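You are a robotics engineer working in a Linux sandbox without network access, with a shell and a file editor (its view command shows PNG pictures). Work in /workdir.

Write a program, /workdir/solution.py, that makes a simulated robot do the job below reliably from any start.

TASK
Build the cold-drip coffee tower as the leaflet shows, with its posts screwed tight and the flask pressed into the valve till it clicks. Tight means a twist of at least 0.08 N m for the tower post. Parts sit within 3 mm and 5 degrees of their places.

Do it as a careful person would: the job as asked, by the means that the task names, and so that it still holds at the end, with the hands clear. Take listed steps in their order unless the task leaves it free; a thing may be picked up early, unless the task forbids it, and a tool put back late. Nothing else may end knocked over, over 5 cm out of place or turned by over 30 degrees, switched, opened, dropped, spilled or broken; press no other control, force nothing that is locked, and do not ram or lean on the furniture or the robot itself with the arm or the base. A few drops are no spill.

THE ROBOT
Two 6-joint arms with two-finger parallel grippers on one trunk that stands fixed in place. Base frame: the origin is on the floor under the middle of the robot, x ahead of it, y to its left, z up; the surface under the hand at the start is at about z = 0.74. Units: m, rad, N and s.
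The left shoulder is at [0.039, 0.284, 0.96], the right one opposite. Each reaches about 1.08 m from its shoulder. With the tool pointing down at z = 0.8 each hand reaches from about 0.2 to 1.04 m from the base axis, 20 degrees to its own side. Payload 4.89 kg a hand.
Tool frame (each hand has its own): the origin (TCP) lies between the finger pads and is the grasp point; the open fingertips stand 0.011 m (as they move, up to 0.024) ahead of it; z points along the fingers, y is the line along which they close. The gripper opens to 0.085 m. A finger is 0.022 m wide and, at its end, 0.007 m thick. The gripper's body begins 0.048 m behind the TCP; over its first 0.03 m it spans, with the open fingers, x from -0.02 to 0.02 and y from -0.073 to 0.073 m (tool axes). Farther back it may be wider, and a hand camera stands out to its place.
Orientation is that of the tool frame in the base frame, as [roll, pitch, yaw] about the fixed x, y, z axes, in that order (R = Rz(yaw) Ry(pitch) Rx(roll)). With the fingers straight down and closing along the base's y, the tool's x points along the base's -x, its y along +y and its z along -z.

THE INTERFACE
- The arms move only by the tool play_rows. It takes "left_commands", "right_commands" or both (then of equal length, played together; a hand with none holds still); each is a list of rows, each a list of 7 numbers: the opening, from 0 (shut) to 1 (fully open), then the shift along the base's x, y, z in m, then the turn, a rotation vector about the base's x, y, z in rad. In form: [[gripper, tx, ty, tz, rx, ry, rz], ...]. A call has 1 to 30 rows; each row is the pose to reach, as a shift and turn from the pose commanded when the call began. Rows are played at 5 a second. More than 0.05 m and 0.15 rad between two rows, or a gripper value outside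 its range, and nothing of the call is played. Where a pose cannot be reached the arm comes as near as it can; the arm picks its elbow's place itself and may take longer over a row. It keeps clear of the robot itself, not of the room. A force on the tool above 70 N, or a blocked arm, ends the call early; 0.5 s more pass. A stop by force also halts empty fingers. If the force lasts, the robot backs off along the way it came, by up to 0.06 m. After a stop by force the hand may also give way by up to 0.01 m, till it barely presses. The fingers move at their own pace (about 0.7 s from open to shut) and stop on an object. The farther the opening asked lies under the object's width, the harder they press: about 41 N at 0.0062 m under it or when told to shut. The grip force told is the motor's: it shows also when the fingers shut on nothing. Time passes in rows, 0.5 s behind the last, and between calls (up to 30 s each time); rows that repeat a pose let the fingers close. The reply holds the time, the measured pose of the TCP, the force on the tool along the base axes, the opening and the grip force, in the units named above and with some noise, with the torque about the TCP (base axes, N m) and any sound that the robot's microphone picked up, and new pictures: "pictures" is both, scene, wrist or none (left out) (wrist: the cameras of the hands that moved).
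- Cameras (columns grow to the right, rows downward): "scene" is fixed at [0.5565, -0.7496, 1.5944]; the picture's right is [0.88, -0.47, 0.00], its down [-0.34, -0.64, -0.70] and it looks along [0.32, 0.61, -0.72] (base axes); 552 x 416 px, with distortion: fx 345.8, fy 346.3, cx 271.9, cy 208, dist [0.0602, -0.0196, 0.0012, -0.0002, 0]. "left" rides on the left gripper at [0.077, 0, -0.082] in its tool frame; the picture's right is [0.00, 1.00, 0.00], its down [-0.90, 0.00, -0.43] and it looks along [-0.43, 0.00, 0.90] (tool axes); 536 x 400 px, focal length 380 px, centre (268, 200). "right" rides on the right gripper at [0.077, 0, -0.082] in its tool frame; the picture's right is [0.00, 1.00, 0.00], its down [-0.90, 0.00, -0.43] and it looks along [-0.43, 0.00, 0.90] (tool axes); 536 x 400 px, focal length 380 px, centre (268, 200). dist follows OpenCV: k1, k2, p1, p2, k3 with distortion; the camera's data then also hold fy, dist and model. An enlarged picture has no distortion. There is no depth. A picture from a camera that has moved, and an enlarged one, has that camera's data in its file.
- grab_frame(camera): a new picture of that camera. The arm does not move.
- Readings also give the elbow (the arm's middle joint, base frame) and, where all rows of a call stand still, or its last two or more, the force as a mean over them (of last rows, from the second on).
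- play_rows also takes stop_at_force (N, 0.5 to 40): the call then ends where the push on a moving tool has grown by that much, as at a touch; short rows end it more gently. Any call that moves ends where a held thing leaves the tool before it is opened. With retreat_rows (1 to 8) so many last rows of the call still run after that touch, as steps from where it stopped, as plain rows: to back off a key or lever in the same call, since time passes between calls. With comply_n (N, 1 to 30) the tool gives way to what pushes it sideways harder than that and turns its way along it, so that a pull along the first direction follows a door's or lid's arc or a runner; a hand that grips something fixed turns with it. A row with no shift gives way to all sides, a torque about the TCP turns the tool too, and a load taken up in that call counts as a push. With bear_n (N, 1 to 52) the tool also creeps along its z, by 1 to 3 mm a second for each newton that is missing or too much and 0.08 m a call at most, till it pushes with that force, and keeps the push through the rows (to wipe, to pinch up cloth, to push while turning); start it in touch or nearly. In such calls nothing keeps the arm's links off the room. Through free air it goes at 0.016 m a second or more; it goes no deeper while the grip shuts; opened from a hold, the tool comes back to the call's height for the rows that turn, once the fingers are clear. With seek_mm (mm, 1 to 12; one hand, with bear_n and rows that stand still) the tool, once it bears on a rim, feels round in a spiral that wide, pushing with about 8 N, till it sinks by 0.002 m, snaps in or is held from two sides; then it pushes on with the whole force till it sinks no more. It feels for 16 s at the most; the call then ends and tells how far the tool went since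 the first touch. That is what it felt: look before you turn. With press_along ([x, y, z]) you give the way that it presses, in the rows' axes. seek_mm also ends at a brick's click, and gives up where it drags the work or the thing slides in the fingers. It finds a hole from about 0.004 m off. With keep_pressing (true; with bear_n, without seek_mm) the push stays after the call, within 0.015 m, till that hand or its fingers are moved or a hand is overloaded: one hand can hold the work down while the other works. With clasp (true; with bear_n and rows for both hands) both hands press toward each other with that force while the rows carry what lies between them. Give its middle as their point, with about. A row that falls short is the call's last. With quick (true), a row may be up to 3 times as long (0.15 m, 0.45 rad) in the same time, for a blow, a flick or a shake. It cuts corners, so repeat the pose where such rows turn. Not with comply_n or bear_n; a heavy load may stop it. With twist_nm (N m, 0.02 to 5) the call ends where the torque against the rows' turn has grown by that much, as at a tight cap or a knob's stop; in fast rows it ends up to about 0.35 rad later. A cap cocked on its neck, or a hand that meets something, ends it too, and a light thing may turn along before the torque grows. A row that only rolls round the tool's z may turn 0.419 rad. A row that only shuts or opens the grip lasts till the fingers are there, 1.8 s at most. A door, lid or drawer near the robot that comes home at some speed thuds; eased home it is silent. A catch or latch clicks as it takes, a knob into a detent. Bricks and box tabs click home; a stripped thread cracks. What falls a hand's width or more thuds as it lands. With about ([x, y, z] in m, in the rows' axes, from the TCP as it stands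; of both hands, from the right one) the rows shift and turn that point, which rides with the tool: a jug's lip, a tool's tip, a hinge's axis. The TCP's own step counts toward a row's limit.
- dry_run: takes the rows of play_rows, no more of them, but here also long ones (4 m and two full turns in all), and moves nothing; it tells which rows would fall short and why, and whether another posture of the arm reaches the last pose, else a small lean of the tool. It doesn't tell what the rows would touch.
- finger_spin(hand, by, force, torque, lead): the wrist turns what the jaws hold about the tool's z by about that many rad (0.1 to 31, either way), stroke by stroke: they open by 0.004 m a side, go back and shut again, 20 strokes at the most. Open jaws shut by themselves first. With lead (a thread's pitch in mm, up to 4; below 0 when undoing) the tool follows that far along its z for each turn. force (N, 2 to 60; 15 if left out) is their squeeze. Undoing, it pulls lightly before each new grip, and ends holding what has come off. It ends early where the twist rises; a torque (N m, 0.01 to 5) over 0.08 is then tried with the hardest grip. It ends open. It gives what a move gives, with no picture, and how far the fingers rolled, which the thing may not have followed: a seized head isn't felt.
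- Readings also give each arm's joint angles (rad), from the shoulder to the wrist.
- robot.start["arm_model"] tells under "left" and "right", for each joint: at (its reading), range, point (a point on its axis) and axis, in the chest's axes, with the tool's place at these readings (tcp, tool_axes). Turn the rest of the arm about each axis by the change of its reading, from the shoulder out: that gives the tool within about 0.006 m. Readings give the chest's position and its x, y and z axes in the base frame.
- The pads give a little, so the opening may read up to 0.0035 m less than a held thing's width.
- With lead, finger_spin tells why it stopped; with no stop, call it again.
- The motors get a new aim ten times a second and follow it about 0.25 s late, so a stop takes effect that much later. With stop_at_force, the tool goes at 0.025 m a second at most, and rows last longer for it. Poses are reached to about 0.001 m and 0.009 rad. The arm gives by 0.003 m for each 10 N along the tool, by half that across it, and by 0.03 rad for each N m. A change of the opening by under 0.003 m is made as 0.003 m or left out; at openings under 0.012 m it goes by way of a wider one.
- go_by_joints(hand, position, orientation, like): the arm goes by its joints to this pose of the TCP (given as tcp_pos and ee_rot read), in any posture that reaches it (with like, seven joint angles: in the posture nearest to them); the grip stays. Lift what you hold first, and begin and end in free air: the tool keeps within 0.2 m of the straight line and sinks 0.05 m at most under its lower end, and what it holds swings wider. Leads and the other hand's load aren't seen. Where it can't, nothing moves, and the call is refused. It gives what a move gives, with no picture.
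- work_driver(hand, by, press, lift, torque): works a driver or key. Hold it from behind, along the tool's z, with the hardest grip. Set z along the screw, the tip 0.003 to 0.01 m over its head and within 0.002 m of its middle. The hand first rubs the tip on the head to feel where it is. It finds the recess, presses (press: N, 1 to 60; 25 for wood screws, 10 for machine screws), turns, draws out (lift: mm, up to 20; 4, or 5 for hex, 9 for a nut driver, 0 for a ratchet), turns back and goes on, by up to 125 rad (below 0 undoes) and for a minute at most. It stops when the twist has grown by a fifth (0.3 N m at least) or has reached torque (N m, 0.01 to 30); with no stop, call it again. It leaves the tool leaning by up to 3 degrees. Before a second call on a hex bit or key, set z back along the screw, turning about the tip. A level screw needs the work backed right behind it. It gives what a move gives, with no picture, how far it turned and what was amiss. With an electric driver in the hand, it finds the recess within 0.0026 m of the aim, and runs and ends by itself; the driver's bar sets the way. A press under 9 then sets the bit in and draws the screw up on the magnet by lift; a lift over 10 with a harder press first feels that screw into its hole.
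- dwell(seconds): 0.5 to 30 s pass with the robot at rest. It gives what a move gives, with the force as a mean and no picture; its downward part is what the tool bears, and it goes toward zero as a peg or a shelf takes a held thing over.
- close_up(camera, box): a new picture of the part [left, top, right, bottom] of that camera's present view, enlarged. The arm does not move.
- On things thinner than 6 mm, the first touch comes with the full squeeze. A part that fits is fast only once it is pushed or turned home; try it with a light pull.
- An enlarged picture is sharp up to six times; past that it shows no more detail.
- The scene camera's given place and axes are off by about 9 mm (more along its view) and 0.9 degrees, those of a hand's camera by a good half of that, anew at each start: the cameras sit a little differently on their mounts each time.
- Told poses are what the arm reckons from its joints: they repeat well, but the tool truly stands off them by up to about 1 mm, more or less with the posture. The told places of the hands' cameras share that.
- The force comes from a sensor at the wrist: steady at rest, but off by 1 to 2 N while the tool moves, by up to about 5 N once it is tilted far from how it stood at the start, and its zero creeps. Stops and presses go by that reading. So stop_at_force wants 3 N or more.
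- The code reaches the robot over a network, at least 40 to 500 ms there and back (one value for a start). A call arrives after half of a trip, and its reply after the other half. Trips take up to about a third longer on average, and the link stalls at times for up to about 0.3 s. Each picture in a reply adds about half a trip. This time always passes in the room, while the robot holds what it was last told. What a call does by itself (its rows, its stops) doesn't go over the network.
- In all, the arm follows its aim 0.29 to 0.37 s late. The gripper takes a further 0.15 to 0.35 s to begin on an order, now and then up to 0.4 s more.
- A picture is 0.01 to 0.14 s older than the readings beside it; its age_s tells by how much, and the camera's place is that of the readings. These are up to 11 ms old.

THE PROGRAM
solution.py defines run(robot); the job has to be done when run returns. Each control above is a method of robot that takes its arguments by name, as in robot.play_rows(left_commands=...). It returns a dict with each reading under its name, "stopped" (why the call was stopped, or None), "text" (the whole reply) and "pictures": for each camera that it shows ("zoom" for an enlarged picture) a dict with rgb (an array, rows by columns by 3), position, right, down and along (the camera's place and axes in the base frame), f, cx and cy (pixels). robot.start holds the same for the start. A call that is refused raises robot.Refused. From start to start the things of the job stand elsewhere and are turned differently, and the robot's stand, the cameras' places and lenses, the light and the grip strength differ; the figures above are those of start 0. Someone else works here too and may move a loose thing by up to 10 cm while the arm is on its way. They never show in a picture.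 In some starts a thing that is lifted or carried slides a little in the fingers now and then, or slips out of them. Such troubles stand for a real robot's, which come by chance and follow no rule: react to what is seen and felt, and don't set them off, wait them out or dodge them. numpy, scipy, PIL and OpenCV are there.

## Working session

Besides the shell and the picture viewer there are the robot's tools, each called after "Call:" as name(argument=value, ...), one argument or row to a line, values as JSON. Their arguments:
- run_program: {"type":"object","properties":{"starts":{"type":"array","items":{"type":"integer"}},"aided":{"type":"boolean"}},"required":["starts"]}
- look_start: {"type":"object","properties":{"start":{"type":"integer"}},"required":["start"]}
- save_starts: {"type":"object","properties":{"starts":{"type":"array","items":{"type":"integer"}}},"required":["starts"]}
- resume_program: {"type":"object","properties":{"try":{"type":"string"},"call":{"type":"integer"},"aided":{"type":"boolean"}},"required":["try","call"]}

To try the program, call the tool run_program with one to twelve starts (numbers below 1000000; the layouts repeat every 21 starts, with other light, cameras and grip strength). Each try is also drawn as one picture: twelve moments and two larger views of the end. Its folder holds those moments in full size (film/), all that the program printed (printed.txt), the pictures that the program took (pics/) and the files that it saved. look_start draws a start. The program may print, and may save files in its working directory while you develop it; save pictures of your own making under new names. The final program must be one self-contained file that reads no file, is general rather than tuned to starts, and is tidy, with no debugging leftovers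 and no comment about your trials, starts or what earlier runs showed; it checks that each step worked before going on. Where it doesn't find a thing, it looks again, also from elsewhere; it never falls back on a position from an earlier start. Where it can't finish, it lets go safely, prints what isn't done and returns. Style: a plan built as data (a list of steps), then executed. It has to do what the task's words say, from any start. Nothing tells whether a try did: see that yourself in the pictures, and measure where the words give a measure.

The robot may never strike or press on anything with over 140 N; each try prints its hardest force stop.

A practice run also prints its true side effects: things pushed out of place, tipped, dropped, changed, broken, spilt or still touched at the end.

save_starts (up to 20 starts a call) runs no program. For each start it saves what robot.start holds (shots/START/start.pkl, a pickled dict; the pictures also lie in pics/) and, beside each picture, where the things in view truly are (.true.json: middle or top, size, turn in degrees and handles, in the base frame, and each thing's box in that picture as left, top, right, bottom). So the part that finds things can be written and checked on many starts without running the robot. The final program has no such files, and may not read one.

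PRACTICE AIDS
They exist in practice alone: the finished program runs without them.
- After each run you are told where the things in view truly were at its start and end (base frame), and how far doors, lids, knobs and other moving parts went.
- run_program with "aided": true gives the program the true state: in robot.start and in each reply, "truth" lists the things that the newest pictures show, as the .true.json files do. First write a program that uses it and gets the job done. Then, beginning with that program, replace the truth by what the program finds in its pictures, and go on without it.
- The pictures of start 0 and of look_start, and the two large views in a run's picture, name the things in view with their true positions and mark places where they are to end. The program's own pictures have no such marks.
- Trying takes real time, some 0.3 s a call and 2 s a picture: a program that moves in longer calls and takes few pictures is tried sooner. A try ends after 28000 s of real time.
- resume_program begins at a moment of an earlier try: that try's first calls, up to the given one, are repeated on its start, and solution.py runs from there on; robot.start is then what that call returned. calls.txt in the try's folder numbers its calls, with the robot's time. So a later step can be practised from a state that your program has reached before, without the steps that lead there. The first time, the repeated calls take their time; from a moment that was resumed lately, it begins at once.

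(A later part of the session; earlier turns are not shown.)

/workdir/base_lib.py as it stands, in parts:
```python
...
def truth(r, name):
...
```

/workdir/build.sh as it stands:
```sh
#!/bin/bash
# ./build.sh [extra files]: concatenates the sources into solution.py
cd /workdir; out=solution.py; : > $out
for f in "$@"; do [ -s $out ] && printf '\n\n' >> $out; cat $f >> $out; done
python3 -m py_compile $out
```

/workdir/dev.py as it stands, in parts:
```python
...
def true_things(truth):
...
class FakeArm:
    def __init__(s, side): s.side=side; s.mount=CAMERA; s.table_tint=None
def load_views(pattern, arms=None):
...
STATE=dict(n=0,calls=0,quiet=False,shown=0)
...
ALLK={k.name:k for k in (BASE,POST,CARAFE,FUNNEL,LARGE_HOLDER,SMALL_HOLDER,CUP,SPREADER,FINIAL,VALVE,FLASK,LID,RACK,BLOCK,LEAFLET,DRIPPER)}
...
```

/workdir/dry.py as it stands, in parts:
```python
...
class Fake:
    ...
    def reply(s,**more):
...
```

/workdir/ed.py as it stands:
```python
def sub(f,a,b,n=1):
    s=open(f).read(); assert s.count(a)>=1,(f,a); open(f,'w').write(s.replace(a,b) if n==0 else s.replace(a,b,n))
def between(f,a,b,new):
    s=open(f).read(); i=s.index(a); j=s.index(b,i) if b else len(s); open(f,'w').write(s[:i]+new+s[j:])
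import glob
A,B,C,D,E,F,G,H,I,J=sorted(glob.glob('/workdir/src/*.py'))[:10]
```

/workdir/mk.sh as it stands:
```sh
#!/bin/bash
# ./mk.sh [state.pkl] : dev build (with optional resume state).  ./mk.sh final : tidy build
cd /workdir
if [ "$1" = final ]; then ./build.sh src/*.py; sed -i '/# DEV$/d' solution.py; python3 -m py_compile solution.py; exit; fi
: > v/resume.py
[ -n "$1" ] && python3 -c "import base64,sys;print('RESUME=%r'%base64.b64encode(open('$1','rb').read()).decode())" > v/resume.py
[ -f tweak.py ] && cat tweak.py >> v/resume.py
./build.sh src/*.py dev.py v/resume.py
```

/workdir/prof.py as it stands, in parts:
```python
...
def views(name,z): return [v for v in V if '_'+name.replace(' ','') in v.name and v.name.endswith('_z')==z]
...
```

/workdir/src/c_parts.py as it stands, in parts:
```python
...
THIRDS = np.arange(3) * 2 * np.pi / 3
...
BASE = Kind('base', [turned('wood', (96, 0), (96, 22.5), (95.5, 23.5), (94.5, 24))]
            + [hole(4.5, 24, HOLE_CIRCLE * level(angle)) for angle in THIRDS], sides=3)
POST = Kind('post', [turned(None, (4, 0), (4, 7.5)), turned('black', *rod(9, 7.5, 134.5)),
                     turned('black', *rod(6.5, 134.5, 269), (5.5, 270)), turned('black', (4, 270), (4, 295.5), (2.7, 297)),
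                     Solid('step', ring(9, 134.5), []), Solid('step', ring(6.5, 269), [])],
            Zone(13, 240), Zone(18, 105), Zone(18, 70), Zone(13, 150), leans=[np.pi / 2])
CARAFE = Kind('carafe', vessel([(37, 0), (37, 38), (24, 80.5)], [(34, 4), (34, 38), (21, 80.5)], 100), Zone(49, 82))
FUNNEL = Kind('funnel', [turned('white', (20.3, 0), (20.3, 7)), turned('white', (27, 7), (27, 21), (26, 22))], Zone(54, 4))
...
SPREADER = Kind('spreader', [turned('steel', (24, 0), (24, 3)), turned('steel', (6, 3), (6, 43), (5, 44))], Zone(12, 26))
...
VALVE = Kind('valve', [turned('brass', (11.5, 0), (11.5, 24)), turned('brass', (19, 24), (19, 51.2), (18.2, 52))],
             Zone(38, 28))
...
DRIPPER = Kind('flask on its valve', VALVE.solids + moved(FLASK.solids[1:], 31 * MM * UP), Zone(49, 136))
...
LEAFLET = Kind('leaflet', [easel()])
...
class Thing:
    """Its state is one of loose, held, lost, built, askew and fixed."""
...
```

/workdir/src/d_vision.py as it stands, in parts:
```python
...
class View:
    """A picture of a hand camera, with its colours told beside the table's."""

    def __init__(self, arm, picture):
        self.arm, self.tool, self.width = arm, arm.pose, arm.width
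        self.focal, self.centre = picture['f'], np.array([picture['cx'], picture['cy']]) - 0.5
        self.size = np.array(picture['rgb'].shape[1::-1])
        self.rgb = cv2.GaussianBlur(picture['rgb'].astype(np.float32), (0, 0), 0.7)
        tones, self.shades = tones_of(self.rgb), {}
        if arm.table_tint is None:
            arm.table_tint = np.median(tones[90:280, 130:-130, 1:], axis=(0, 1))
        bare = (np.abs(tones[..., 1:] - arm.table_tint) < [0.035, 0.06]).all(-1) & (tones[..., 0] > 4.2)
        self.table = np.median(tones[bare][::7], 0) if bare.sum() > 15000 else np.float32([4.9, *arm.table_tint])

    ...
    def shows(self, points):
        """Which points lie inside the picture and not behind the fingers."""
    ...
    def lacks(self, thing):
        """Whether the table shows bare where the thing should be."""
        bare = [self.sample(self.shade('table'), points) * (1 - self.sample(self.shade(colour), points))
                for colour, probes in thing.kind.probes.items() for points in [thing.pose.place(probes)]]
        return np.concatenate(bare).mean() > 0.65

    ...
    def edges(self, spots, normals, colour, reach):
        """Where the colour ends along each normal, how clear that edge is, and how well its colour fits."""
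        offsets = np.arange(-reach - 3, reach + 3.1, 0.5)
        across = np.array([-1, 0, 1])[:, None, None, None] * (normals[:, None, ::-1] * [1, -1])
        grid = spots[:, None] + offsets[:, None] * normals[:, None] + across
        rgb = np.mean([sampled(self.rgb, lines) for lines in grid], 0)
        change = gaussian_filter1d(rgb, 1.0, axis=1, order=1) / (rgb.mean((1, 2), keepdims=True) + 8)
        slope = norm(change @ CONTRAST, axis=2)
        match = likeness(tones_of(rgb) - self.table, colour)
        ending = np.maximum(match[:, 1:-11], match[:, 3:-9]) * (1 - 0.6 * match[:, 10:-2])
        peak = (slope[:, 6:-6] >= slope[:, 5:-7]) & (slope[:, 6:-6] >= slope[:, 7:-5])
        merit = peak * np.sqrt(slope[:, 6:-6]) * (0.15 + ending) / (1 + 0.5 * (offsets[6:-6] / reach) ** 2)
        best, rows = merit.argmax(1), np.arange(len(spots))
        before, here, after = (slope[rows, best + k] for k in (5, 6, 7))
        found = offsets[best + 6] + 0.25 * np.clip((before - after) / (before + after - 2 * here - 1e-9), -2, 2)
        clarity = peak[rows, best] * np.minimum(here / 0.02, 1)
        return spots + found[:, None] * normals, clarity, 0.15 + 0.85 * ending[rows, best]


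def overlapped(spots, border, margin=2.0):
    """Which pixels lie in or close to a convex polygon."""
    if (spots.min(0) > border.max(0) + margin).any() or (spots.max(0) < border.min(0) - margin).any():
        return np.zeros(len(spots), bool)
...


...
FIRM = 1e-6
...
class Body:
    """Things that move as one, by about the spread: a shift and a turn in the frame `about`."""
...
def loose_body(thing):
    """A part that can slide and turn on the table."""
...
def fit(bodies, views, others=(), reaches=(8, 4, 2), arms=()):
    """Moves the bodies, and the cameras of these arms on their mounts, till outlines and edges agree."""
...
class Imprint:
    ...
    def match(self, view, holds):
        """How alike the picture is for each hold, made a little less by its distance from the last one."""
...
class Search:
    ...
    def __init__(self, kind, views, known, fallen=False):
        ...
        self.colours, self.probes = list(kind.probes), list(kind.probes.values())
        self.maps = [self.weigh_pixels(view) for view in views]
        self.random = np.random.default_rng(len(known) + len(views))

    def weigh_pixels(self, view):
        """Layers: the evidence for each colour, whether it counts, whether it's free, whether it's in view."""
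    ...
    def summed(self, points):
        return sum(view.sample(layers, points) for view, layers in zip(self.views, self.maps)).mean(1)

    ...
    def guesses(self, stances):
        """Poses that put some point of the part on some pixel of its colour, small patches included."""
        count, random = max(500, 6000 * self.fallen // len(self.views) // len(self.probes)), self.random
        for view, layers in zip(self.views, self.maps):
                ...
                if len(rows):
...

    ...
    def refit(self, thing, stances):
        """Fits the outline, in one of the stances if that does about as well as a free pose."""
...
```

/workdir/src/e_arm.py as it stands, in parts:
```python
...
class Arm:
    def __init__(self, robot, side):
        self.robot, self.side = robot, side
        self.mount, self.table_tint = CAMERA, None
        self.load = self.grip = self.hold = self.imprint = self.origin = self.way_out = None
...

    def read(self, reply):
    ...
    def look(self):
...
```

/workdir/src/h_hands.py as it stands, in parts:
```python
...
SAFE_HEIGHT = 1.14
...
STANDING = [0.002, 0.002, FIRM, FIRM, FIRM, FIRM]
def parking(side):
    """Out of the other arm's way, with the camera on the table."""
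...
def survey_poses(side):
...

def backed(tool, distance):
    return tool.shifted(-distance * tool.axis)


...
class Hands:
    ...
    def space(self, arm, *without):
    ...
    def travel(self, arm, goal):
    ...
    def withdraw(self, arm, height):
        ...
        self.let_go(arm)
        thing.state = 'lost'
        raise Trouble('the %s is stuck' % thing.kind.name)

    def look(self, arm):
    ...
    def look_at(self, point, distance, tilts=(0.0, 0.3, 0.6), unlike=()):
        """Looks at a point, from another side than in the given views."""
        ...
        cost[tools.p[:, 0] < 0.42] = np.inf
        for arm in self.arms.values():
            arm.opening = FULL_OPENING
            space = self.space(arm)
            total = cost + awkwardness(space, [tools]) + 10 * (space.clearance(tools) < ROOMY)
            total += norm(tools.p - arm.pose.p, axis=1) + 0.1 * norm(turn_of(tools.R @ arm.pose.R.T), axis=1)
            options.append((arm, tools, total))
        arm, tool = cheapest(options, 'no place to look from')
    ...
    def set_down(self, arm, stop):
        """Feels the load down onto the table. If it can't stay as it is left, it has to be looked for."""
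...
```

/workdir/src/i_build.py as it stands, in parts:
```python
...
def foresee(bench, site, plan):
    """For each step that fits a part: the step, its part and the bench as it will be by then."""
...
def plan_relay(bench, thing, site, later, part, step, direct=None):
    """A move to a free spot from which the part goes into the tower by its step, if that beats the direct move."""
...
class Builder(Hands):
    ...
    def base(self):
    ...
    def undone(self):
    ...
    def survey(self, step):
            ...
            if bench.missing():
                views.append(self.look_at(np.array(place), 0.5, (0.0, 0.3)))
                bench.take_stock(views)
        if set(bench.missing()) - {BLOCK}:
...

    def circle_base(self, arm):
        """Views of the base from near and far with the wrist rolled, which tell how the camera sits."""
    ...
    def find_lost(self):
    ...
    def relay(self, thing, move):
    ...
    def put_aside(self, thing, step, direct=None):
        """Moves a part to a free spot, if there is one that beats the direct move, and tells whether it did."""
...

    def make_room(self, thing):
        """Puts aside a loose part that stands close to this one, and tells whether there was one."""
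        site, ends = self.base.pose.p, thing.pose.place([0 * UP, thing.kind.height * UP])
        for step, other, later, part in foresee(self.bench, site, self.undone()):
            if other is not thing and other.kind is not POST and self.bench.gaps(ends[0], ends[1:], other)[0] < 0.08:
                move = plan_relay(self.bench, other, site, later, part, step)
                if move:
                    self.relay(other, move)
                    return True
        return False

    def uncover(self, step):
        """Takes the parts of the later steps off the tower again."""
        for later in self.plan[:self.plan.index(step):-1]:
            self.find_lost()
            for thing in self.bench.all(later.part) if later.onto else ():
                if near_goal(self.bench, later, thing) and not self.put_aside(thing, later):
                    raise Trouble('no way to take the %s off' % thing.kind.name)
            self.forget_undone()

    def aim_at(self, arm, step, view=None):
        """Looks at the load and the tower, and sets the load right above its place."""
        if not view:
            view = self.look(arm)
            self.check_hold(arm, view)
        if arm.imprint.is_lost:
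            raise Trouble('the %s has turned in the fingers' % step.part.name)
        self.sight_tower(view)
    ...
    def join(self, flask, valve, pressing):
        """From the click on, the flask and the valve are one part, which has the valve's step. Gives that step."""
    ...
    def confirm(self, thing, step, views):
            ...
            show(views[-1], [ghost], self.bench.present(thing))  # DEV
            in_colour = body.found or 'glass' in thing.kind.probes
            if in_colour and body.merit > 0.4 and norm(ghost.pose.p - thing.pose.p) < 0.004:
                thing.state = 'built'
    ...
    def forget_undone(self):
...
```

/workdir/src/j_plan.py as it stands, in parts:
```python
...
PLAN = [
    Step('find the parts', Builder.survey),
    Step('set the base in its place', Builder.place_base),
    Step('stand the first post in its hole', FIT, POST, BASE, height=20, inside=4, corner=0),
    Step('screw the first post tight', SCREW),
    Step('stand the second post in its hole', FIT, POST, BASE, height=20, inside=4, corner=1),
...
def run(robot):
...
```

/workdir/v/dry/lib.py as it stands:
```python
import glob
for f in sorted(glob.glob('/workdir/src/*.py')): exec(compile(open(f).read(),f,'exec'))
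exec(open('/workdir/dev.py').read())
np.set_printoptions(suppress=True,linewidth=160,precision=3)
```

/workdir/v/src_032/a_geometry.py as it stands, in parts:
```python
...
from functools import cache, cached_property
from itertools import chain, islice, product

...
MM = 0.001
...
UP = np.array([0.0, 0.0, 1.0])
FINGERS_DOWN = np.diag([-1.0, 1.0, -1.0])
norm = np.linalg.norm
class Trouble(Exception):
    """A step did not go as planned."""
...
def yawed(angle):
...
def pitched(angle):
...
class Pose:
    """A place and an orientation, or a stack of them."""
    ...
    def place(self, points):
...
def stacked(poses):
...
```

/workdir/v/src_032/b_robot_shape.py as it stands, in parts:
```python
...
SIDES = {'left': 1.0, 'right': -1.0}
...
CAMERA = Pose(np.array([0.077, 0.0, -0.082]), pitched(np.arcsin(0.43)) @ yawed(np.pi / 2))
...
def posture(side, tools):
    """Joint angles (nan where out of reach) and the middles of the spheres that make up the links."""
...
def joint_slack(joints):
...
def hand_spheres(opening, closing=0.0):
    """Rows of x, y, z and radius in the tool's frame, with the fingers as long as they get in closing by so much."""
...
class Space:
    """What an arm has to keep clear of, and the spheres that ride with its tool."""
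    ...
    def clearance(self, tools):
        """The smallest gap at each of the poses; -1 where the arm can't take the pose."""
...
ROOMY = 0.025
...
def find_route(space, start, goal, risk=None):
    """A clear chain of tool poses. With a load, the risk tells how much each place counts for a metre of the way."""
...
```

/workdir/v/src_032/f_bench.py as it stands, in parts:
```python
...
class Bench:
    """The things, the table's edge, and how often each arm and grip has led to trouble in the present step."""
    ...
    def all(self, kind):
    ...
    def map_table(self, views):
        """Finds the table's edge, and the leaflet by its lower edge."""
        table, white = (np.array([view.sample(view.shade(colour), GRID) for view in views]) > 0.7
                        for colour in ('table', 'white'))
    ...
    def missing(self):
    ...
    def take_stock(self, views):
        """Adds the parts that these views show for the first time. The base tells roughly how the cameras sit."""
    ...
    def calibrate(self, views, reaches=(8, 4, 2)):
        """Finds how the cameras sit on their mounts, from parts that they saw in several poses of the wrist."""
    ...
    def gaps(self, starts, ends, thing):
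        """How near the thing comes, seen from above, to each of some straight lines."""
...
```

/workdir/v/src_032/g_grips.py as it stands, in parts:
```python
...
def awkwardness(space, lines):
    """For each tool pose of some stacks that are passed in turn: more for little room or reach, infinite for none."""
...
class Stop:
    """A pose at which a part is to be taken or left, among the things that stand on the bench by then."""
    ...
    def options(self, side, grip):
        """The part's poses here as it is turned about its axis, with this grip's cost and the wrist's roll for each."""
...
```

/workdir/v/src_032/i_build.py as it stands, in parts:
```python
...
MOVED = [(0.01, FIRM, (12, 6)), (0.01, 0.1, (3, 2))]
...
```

```bash
cd /workdir; export OMP_NUM_THREADS=1; rm -f v/a.png; ls runs/032_start44/pics/*.png | sed 's/.*\///' | tr '\n' ' ' | cut -c1-900; python3 - <<'E'
import cv2,numpy as np
d='/workdir/runs/032_start44/pics/'
ims=[cv2.imread(d+n+'.png')[::-1,::-1] for n in ('000_right','023_right','030_right','039_right')]
cv2.imwrite('/workdir/v/a.png',np.vstack([np.hstack(ims[:2]),np.hstack(ims[2:])]))
E
```

```text
000_left.png 000_right.png 000_scene.png 006_left.png 009_left.png 013_left.png 016_left.png 020_right.png 023_right.png 027_right.png 030_right.png 033_right.png 036_right.png 039_right.png 042_right.png 046_left.png 049_left.png 054_left.png 057_left.png 061_left.png 063_left.png 067_right.png 069_right.png 073_right.png 076_right.png 079_right.png 081_right.png 084_right.png 086_right.png 090_left.png 092_left.png 097_left.png 099_left.png 103_left.png 105_left.png 109_right.png 111_right.png 115_right.png 117_right.png 120_right.png 122_right.png 125_right.png 127_right.png 131_left.png 133_left.png 138_left.png 140_left.png 143_left.png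 146_left.png 149_right.png 151_right.png 154_right.png 157_right.png 160_right.png 162_right.png 164_right.png 167_right.png 170_left.png 172_left.png 177_left.png 179_left.png 182_left.png 184_left.png 188_right.png 190_right.png 193_right.png 195_r
```

View /workdir/v/a.png

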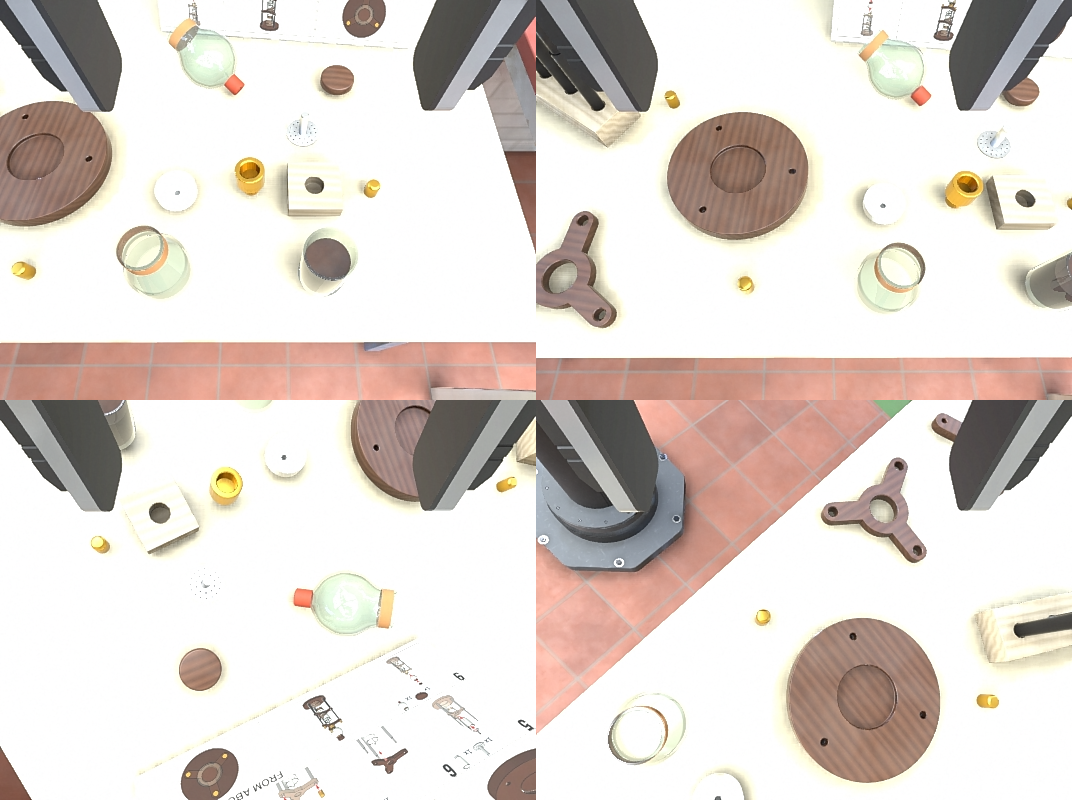

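```bash
cd /workdir; export OMP_NUM_THREADS=1; cat > v/e3.py <<'E'
exec(open('ed.py').read())
# digging out
between(I,"    def make_room(self, thing):","    def uncover(self",'''    def make_room(self, thing):
        """Puts aside a loose part that stands close to this one, and tells whether there was one."""
        ends = thing.pose.place([0 * UP, thing.kind.height * UP])
        return self.clear_away(lambda other: other is not thing and other.kind is not POST
                               and self.bench.gaps(ends[0], ends[1:], other)[0] < 0.08)

    def clear_away(self, is_in_the_way):
        """Puts aside one of the loose parts that are in the way, and tells whether it did."""
        for step, thing, later, part in foresee(self.bench, self.base.pose.p, self.undone()):
            move = is_in_the_way(thing) and plan_relay(self.bench, thing, self.base.pose.p, later, part, step)
            if move:
                self.relay(thing, move)
                return True
        return False

    def dig_out(self, thing):
        """Takes the tower down till a part that has fallen on its base can be put aside."""
        for step in [step for step in self.plan[::-1] if step in self.done and step.onto not in (None, VALVE)]:
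            if step.part is POST or not self.put_aside(self.done[step], step):
                return
            self.forget_undone()
            thing.state = 'lost'
            self.find_lost()
            if self.clear_away(lambda other: other is thing):
                return

''')
sub(I,"if step in self.done and step.onto not in (None, VALVE)]:","if step in self.done and step.onto]:")
sub(I,"""                break
        thing.state = 'lost'
        raise Trouble('no grip takes""","""                break
        if norm((thing.middle - self.base.pose.p)[:2]) < BASE.radius:
            self.dig_out(thing)
        thing.state = 'lost'
        raise Trouble('no grip takes""")
# dazzled camera
sub(E,"self.mount, self.table_tint = CAMERA, None","self.mount, self.table_tint, self.dazzled = CAMERA, None, False")
sub(D,"""            arm.table_tint = np.median(tones[90:280, 130:-130, 1:], axis=(0, 1))
""","""            arm.table_tint = np.median(tones[90:280, 130:-130, 1:], axis=(0, 1))
            arm.dazzled = np.median(self.rgb[90:280, 130:-130].max(-1)) > 243
""")
sub(D,'"""A picture of a hand camera, with its colours told beside the table\'s."""','"""A picture of a hand camera, with its colours told beside the table\'s. A dazzled camera tells only outlines."""')
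sub(D,"        return np.concatenate(bare).mean() > 0.65","        return np.concatenate(bare).mean() > 0.65 and not self.arm.dazzled")
sub(D,"(1 - 0.6 * match[:, 10:-2])\n","(1 - 0.6 * match[:, 10:-2])\n        ending = np.maximum(ending, 0.5 * self.arm.dazzled)\n")
sub(D,"def overlapped(",'''def in_true_colours(views):
    return [view for view in views if not view.arm.dazzled] or views


def overlapped(''')
sub(D,"self.maps = [self.weigh_pixels(view) for view in views]","self.maps = {view: self.weigh_pixels(view) for view in in_true_colours(views)}")
sub(D,"for view, layers in zip(self.views, self.maps)","for view, layers in self.maps.items()",0)
sub(D,"// len(self.views) //","// len(self.maps) //")
sub(F,"GRID) for view in views]) > 0.7","GRID) for view in in_true_colours(views)]) > 0.7")
sub(I,"in_colour = body.found","coloured = body.found"); sub(I,"if in_colour and","if coloured and")
sub('dev.py',"s.table_tint=None","s.table_tint=None; s.dazzled=False")
E
python3 v/e3.py; cat > v/dz.py <<'E'
import sys,re; exec(open('lib.py').read())
import collections
def bright(rgb,g): return np.clip(rgb.astype(np.float32)*g,0,255).astype(np.uint8)
def lv(f,dz):
    d=pickle.load(open(f,'rb')); a=FakeArm(d['side']); a.pose=Pose(d['tcp'],d['R']); a.width=d['width']; a.mount=Pose(*d['mount']); a.table_tint=d['tint']
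    if dz:
        level=np.exp(View(a,d['pic']).table[0])-8; d['pic']['rgb']=bright(d['pic']['rgb'],285/level); a.table_tint=np.zeros(2); a.dazzled=True
    v=View(a,d['pic']); v.raw=d['pic']['rgb']; v.things=[Thing(ALLK[n],Pose(p,R),s) for n,p,R,s in d['things']]; v.truth=d['truth']; return v
R=collections.defaultdict(list)
for d in sys.argv[1:]:
    for l in open(d+'/log.txt'):
        m=re.match(r'\d+/(\d+) +(locate|stands|confirm|tower) ?([a-z ]*)',l)
        if not m: continue
        out=[]
        for dz in (0,1):
            v=lv(d+'/view%03d.pkl'%int(m[1]),dz); T=[t for t in v.things if t.state!='lost']
            if m[2]=='tower':
                G=[t for t in T if t.state=='built']; base=[t for t in G if t.kind is BASE][0]; p0=base.pose.p
                for sh,yaw,re_ in MOVED: b=Body(G,[sh,sh,FIRM,FIRM,FIRM,yaw],Pose(base.pose.p)); fit([b],[v],T,re_)
                out.append((b.support if b.marks>=35 else np.nan,base.pose.p-p0)); name=''; continue
            c=[t for t in T if t.state=='held'] if m[2]=='stands' else [t for t in T if t.kind.name==m[3].strip()]
            if not c: break
            t=min(c,key=lambda t:norm(t.middle-v.tool.p)); p0=t.pose.p; name=t.kind.name
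            b=fit([loose_body(t) if m[2]=='locate' else Body([t],STANDING,Pose(t.middle))],[v],T,(4,2) if m[2]=='locate' else (6,3,2)); out.append((b.merit,t.pose.p-p0))
        if len(out)==2: R[m[2],name].append((out[0][0],out[1][0],norm(out[0][1]-out[1][1])/MM))
for k in sorted(R):
    a=np.array(R[k]); print(k,len(a),'min merit %.2f -> %.2f (median %.2f)  shift med %.1f max %.1f'%(np.nanmin(a[:,0]),np.nanmin(a[:,1]),np.nanmedian(a[:,1]),np.median(a[:,2]),a[:,2].max()))
E
python3 v/dz.py runs/031_start28 runs/031_start26 runs/031_start30 runs/031_start24
```

```text
('confirm', 'carafe') 4 min merit 0.45 -> 0.79 (median 0.80)  shift med 0.2 max 0.2
('confirm', 'cup') 4 min merit 0.58 -> 0.78 (median 0.85)  shift med 0.1 max 0.1
('confirm', 'finial') 12 min merit 0.56 -> 0.57 (median 0.84)  shift med 0.1 max 1.3
('confirm', 'flask') 6 min merit 0.31 -> 0.48 (median 0.75)  shift med 0.4 max 1.7
('confirm', 'funnel') 4 min merit 0.91 -> 0.99 (median 1.00)  shift med 0.1 max 0.1
('confirm', 'large holder') 4 min merit 1.00 -> 1.00 (median 1.00)  shift med 0.1 max 0.1
('confirm', 'lid') 4 min merit 0.89 -> 0.89 (median 0.97)  shift med 0.0 max 0.1
('confirm', 'post') 12 min merit 0.72 -> 0.78 (median 0.93)  shift med 0.1 max 0.2
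('confirm', 'small holder') 4 min merit 0.92 -> 0.89 (median 1.00)  shift med 0.1 max 0.2
('confirm', 'spreader') 4 min merit 0.90 -> 0.91 (median 0.92)  shift med 0.0 max 0.2
('confirm', 'valve') 4 min merit 0.81 -> 0.83 (median 0.89)  shift med 0.0 max 0.1
('locate', 'base') 4 min merit 0.95 -> 0.95 (median 0.98)  shift med 0.0 max 0.1
('locate', 'carafe') 5 min merit 0.62 -> 0.77 (median 0.79)  shift med 0.1 max 0.1
('locate', 'cup') 4 min merit 0.74 -> 0.85 (median 0.93)  shift med 0.2 max 0.2
('locate', 'finial') 15 min merit 0.68 -> 0.80 (median 0.94)  shift med 0.0 max 0.2
('locate', 'flask') 5 min merit 0.56 -> 0.71 (median 0.90)  shift med 0.1 max 1.0
('locate', 'funnel') 4 min merit 0.90 -> 1.00 (median 1.00)  shift med 0.1 max 0.1
('locate', 'large holder') 5 min merit 0.89 -> 0.85 (median 0.97)  shift med 0.0 max 0.2
('locate', 'lid') 5 min merit 1.00 -> 1.00 (median 1.00)  shift med 0.0 max 0.0
('locate', 'post') 13 min merit 0.78 -> 0.74 (median 0.95)  shift med 0.1 max 0.1
('locate', 'small holder') 4 min merit 0.90 -> 0.94 (median 0.96)  shift med 0.0 max 0.1
('locate', 'spreader') 4 min merit 1.00 -> 0.98 (median 1.00)  shift med 0.1 max 0.3
('locate', 'valve') 5 min merit 0.70 -> 0.88 (median 0.91)  shift med 0.2 max 0.3
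('stands', 'carafe') 5 min merit 0.52 -> 0.68 (median 0.70)  shift med 0.4 max 0.4
('stands', 'cup') 4 min merit 0.54 -> 0.65 (median 0.73)  shift med 0.4 max 0.7
('stands', 'finial') 15 min merit 0.69 -> 0.75 (median 1.00)  shift med 0.1 max 0.2
('stands', 'flask') 5 min merit 0.40 -> 0.54 (median 0.69)  shift med 0.1 max 1.1
('stands', 'funnel') 4 min merit 0.85 -> 0.88 (median 0.94)  shift med 0.0 max 0.1
('stands', 'large holder') 5 min merit 0.62 -> 0.59 (median 0.86)  shift med 0.1 max 0.1
('stands', 'lid') 5 min merit 0.95 -> 0.96 (median 0.99)  shift med 0.0 max 0.0
('stands', 'post') 13 min merit 0.67 -> 0.68 (median 0.89)  shift med 0.1 max 0.5
('stands', 'small holder') 4 min merit 0.86 -> 0.90 (median 0.93)  shift med 0.0 max 0.1
('stands', 'spreader') 4 min merit 0.77 -> 0.77 (median 0.90)  shift med 0.1 max 0.2
('stands', 'valve') 5 min merit 0.87 -> 0.95 (median 1.00)  shift med 0.2 max 0.4
('tower', '') 169 min merit 0.06 -> 0.80 (median 0.97)  shift med 0.1 max 20.5
```

```bash
cd /workdir; export OMP_NUM_THREADS=1; cat > v/e4.py <<'E'
exec(open('ed.py').read())
sub(H,"total = cost + awkwardness(space, [tools]) + 10 * (space.clearance(tools) < ROOMY)","total = cost + awkwardness(space, [tools]) + 10 * (space.clearance(tools) < ROOMY) + 4 * arm.dazzled")
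sub(I,"""                views.append(self.look_at(np.array(place), 0.5, (0.0, 0.3)))
""","""                views.append(self.look_at(np.array(place), 0.5))
                bench.map_table(views)
""")
E
python3 v/e4.py; cat survey_test.py; ls runs/031_start21/view0[0-2]* | tr '\n' ' '; head -5 runs/031_start21/log.txt
```

```text
exec(open('lib.py').read())
import sys,resource
STATE['quiet']=True
for d in sys.argv[1:]:
    t0=time.process_time(); arms={s:FakeArm(s) for s in SIDES}; views=[]; truth={}
    last=int(open('runs/%s/log.txt'%d).read().split('\n')[1].split()[0].split('/')[1]) if 'mounts' in open('runs/%s/log.txt'%d).read().split('\n')[1] else 20
    def nxt():
        k=pickle.load(open('runs/%s/view%03d.pkl'%(d,len(views)+1),'rb')); a=arms[k['side']]; a.pose=Pose(k['tcp'],k['R']); a.width=k['width']; views.append(View(a,k['pic']))
        for x in k['truth'] or []: truth[x['name'],round(x['centre'][0],2),round(x['centre'][1],2)]=x
    b=Bench()
    for _ in range(8): nxt()
    b.map_table(views); b.take_stock(views); b.calibrate(views); miss=[k.name for k in b.missing()]
    while len(views)<last: nxt()
    if miss: b.take_stock(views)
    b.calibrate(views); b.refit(views); b.calibrate(views); b.map_table(views)
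    T=true_things(truth.values()); print(d,'missing',miss,[k.name for k in b.missing()],'cpu',round(time.process_time()-t0),'MB',resource.getrusage(0).ru_maxrss//1024)
    out=[]
    for t in b.things:
        c=[u for u in T if u.kind is t.kind]
        if c:
            u=min(c,key=lambda u:norm(u.middle-t.middle)); e=(t.middle-u.middle)/MM
            if norm(e)>2.5 or t.kind is FLASK: out.append('%s %s tilt %.1f/%.1f'%(t.kind.name,e.round(1),np.degrees(t.pose.tilt),np.degrees(u.pose.tilt)))
    print('   ',*out,sep='; ')
runs/031_start21/view001.pkl runs/031_start21/view002.pkl runs/031_start21/view003.pkl runs/031_start21/view004.pkl runs/031_start21/view005.pkl runs/031_start21/view006.pkl runs/031_start21/view007.pkl runs/031_start21/view008.pkl runs/031_start21/view009.pkl runs/031_start21/view010.pkl runs/031_start21/view011.pkl runs/031_start21/view012.pkl runs/031_start21/view013.pkl runs/031_start21/view014.pkl runs/031_start21/view015.pkl runs/031_start21/view016.pkl runs/031_start21/view017.pkl runs/031_start21/view018.pkl runs/031_start21/view019.pkl runs/031_start21/view020.pkl runs/031_start21/view021.pkl runs/031_start21/view022.pkl runs/031_start21/view023.pkl runs/031_start21/view024.pkl runs/031_start21/view025.pkl runs/031_start21/view026.pkl runs/031_start21/view027.pkl runs/031_start21/view028.pkl runs/031_start21/view029.pkl 0/0 tweak True False
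0/0 drops []
0/0 == step 0 find the parts t 0.00 cpu 1 MB 102
47/20 mounts [3.0 2.3 8.9] [1.8 -2.9 -5.4] [('flask', [0.57, -0.354]), ('block', [0.74, -0.271])]
47/20 == step 1 set the base in its place t 142.60 cpu 36 MB 282
```

```bash
cd /workdir; export OMP_NUM_THREADS=1; cat > v/dz2.py <<'E'
import sys; exec(open('lib.py').read())
STATE['quiet']=True
for d,bad in zip(sys.argv[1::2],sys.argv[2::2]):
    t0=time.process_time(); arms={s:FakeArm(s) for s in SIDES}; truth={}; allv=[]; gain={}
    for n in range(1,21):
        k=pickle.load(open('runs/%s/view%03d.pkl'%(d,n),'rb')); a=arms[k['side']]; a.pose=Pose(k['tcp'],k['R']); a.width=k['width']
        if a.side==bad:
            gain.setdefault(0,285/np.median(k['pic']['rgb'][90:280,130:-130])); k['pic']['rgb']=np.clip(k['pic']['rgb']*np.float32(gain[0]),0,255).astype(np.uint8)
        allv.append(View(a,k['pic']))
        for x in k['truth'] or []: truth[x['name'],round(x['centre'][0],2),round(x['centre'][1],2)]=x
    b=Bench(); views=allv[:8]
    b.map_table(views); b.take_stock(views); b.calibrate(views); miss=[k.name for k in b.missing()]
    for v in allv[8:]:
        if v.arm.side!=bad and b.missing(): views.append(v); b.map_table(views); b.take_stock(views)
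    views=allv; b.calibrate(views); b.refit(views); b.calibrate(views); b.map_table(views)
    T=true_things(truth.values()); print(d,bad,[a.dazzled for a in arms.values()],'missing',miss,[k.name for k in b.missing()],'cpu',round(time.process_time()-t0),b.edge.min(0),b.edge.max(0),[l.pose.p for l in b.all(LEAFLET)])
    out=[]
    for t in b.things:
        c=[u for u in T if u.kind is t.kind]
        if c:
            u=min(c,key=lambda u:norm(u.middle-t.middle)); e=(t.middle-u.middle)/MM
            if norm(e)>2.5: out.append('%s %s tilt %.1f/%.1f'%(t.kind.name,e.round(1),np.degrees(t.pose.tilt),np.degrees(u.pose.tilt)))
    print('   ',*out,sep='; ')
E
python3 v/dz2.py 031_start21 right 031_start21 left 031_start21 none 031_start28 right 031_start28 left 031_start30 right
```

```text
031_start21 right [np.False_, np.True_] missing ['flask', 'spreader', 'finial'] ['flask', 'spreader', 'finial'] cpu 33 [ 0.555 -0.42 ] [1.265 0.745] [array([ 1.012, -0.239,  0.74 ])]
   
031_start21 left [np.True_, np.False_] missing ['large holder', 'small holder'] ['small holder'] cpu 37 [ 0.555 -0.55 ] [1.275 0.6  ] [array([ 1.022, -0.317,  0.74 ])]
   
031_start21 none [np.False_, np.False_] missing [] [] cpu 25 [ 0.555 -0.55 ] [1.275 0.745] [array([ 1.022, -0.317,  0.74 ])]
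   
031_start28 right [np.False_, np.True_] missing ['flask', 'cup', 'lid', 'spreader', 'valve'] ['flask', 'lid', 'valve'] cpu 27 [ 0.55  -0.465] [1.27  0.645] [array([ 1.007, -0.275,  0.74 ])]
   ; funnel [120.2  88.6  -0. ] tilt 0.0/0.0; spreader [-132.2 -102.9    0. ] tilt 0.0/0.0
031_start28 left [np.True_, np.False_] missing ['small holder'] [] cpu 20 [ 0.555 -0.65 ] [1.265 0.48 ] [array([ 0.998, -0.365,  0.74 ])]
   
031_start30 right [np.False_, np.True_] missing ['carafe', 'finial'] ['carafe', 'finial'] cpu 23 [ 0.55  -0.445] [1.265 0.745] [array([ 1.029, -0.187,  0.74 ])]
   
```

```bash
cd /workdir; export OMP_NUM_THREADS=1; cat > v/e5.py <<'E'
exec(open('ed.py').read())
sub(H,"def backed(tool",'''def poses_across(side):
    """From where one arm surveys the other's half of the table."""
    sign = SIDES[side]
    return [Pose(np.array([x, y * sign, SAFE_HEIGHT]), yawed(-heading * sign) @ pitched(lean) @ FINGERS_DOWN)
            for x, y, heading, lean in ((0.55, -0.15, 1.3, 0.1), (0.65, -0.12, 0.9, 0.1), (0.78, -0.03, 1.55, 0.25))]


def backed(tool''')
sub(I,"""        for arm in self.arms.values():
            for pose in survey_poses(arm.side):
                self.travel(arm, pose)
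                views.append(arm.look())
""","""        for arm in self.arms.values():
            views += self.tour(arm, survey_poses(arm.side))
        for arm, other in permutations(self.arms.values()):
            if other.dazzled:
                views += self.tour(arm, poses_across(arm.side))
""")
sub(I,"    def circle_base(self, arm):",'''    def tour(self, arm, poses):
        for pose in poses:
            self.travel(arm, pose)
            yield arm.look()

    def circle_base(self, arm):''')
sub(A,"from itertools import chain, islice, product","from itertools import chain, islice, permutations, product")
E
python3 v/e5.py; cat > v/t.py <<'E'
import sys; exec(open('lib.py').read())
for s in SIDES:
    P=stacked(poses_across(s)); j,l=posture(s,P); print(j,joint_slack(j),l[:,:,2].min(1))
    sp=Space(s,np.zeros((0,8)),hand_spheres(0.085)); a=parking(s)
    for g in poses_across(s)+[parking(s)]:
        r=find_route(sp,a,g); print(len(r.p),r.place(hand_spheres(.085)[:,:3])[...,2].min().round(3),posture(s,r)[1][...,2].min().round(3)); a=g
    for g in poses_across(s):
        a=FakeArm(s); a.pose=g; a.width=.085; v=View(a,dict(rgb=np.full((400,536,3),130,np.uint8),f=380,cx=268,cy=200))
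        for x in (0.55,0.65,0.75,0.85,0.95): print(''.join('#' if v.shows(np.array([[x,y,0.76]]))[0] else '.' for y in np.arange(0,0.7,0.05)*-SIDES[s]),end=' ')
        print()
E
python3 v/t.py
```

```text
[[ 0.662  0.571  0.859  1.51   1.511 -0.636]
 [ 0.563  0.734  0.59   1.418  1.538 -0.336]
 [ 0.333  0.987  0.131  1.206  1.337 -1.207]] [ 0.559  0.29  -0.169] [1.34  1.314 1.263]
60 1.128 1.33
10 1.132 1.314Traceback (most recent call last):
  File "/workdir/v/t.py", line 6, in <module>
    r=find_route(sp,a,g); print(len(r.p),r.place(hand_spheres(.085)[:,:3])[...,2].min().round(3),posture(s,r)[1][...,2].min().round(3)); a=g
  File "/workdir/src/b_robot_shape.py", line 148, in find_route
    raise Trouble('no clear way for the %s arm' % space.side)
Trouble: no clear way for the left arm
```

```bash
cd /workdir; export OMP_NUM_THREADS=1; sed -i 's/((0.55, -0.15, 1.3, 0.1), (0.65, -0.12, 0.9, 0.1), (0.78, -0.03, 1.55, 0.25))/((0.52, -0.2, 1.3, 0.1), (0.63, -0.14, 0.8, 0.1), (0.74, -0.03, 1.4, 0.3))/' src/h_hands.py; python3 v/t.py
```

```text
[[ 0.741  0.635  0.756  1.476  1.518 -0.557]
 [ 0.602  0.729  0.599  1.426  1.551 -0.197]
 [ 0.341  0.694  0.699  1.543  1.31  -1.039]] [0.456 0.299 0.399] [1.33  1.315 1.315]
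64 1.128 1.33
12 1.132 1.315
14 1.13 1.315
56 1.128 1.315
...########### ...########### ..############ ....#####...## .......##..... 
...##########. .##########... ############.. ############## ############## 
..#########... ..############ ..############ .############# .############# 
[[ 0.741  0.635  0.756  1.476  1.518 -0.557]
 [ 0.602  0.729  0.599  1.426  1.551 -0.197]
 [ 0.341  0.694  0.699  1.543  1.31  -1.039]] [0.456 0.299 0.399] [1.33  1.315 1.315]
64 1.128 1.33
12 1.132 1.315
14 1.13 1.315
56 1.128 1.315
...########### ...########### ..############ ....#####...## .......##..... 
...##########. .##########... ############.. ############## ############## 
..#########... ..############ ..############ .############# .############# 
```

```bash
cd /workdir; export OMP_NUM_THREADS=1; cat > tweak.py <<'E'
_inspect, _restore, _seat, _plan_move, _View = Builder.inspect, restore, Builder.seat, plan_move, View
def forced(self, step):
    _inspect(self, step)
    if 'last' in step.words and STATE.pop('force', 0):
        self.uncover(next(s for s in self.plan if s.part is SPREADER))
        raise Trouble('forced')
for s in PLAN:
    if s.action is _inspect: s.action = forced
def seat(self, arm, step, view):
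    if step.part is FUNNEL and STATE.pop('dig', 0):
        thing, base = arm.load, self.base.pose
        spots = [Pose(base.p + 0.068 * level(a + base.yaw + d) + 0.024 * UP) for a in THIRDS for d in (0.75, -0.75, 1.05)]
        for pose in spots:
            stop = Stop(self.bench, thing, pose, False)
            if stop.options(arm.side, arm.grip)[1].min() < np.inf:
                self.set_down(arm, stop); say('INDUCED on the base', pose.p); STATE['hem'] = 1
                thing.state = 'lost'
                raise Trouble('induced')
    return _seat(self, arm, step, view)
Builder.seat = seat
def plan_move(start, end):
    if STATE.get('hem') and start.kind is FUNNEL:
        if STATE['builder'].bench.all(CARAFE)[0].state == 'built': return None
        STATE['hem'] = 0
    return _plan_move(start, end)
class View(_View):
    def __init__(self, arm, picture):
        if STATE.get('dazzle') and arm.side == 'left':
            gain = STATE.setdefault('gain', 285 / np.median(picture['rgb'][90:280, 130:-130]))
            picture['rgb'] = np.clip(picture['rgb'] * np.float32(gain), 0, 255).astype(np.uint8)
        super().__init__(arm, picture)
def restore(b):
    _restore(b)
    base = [t['centre'] for t in b.arms['left'].reply.get('truth') or [] if 'base' in t['name']]
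    near = lambda x, y: bool(base) and norm(np.array(base[0][:2]) - [x, y]) < 0.004
    STATE['force'], STATE['dig'], STATE['dazzle'] = near(0.795, 0.005), near(0.868, 0.009), near(0.847, 0.012)
    say('tweak', STATE['force'], STATE['dig'], STATE['dazzle'])
E
cat > v/dry_tw.py <<'E'
import sys
args=sys.argv[1:]; sys.argv=sys.argv[:1]
exec(open('dry.py').read().split('for S in map')[0])
def search(s,t,v): t.state='loose'; return True
Bench.search=search; Bench.review=lambda *a:None; verify=lambda *a:None
exec(open('tweak.py').read())
def restore(b): STATE.update(builder=b,force=S==4,dig=S!=4)
for S in map(int,args):
    SEEN=set(); R=Fake(pickle.load(open('shots/%d/start.pkl'%S,'rb'))); R.o={}; OUT=[]; t0=time.process_time(); print('==',S,flush=True)
    run(R); print('  ',', '.join(OUT),'| sim %.0f cpu %.0f slack %.2f'%(R.t,time.process_time()-t0,R.least),flush=True)
E
python3 v/dry_tw.py 11 4
```

```text
== 11
put the funnel on the carafe: induced
put the funnel on the carafe: no grip takes the funnel to its place
   fin r0u, pos l25o, pos l25o, pos l25o, car r0u, fun r0u, car r0u, fun r12o, car r0u, fun r0u, lar l25u, cup r0u, spr r0u, sma l0u, fin r0u, fin r0u, fin r25o, val r12o, fla r25o, lid r25o | sim 1017 cpu 37 slack 0.01
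== 4
check the funnel a last time: forced
   fun l0u, pos l25o, pos l25o, pos l25o, car r0u, fun l0u, lar l25u, cup r0u, spr r0u, sma l0u, fin r25o, fin r12o, fin r12o, val r12o, fla r25u, lid r25o, lid r25o, fla l25o, fin r0u, fin l0u, fin r25o, sma r0u, sma r12u, fin r25o, fin r12o, fin l12o, fla l25o, lid r25o | sim 1198 cpu 37 slack 0.18
```

```bash
cd /workdir; ./mk.sh; python3 -m py_compile solution.py && cp -r src v/src_033 && cp tweak.py v/tweak33.py
du -sh runs; df -h /workdir | tail -1; free -m | head -2
```

```text
4.4G	runs
/dev/vda        252G  6.1G   76G   8% /
               total        used        free      shared  buff/cache   available
Mem:            3984         410        3268          13         553        3574
```

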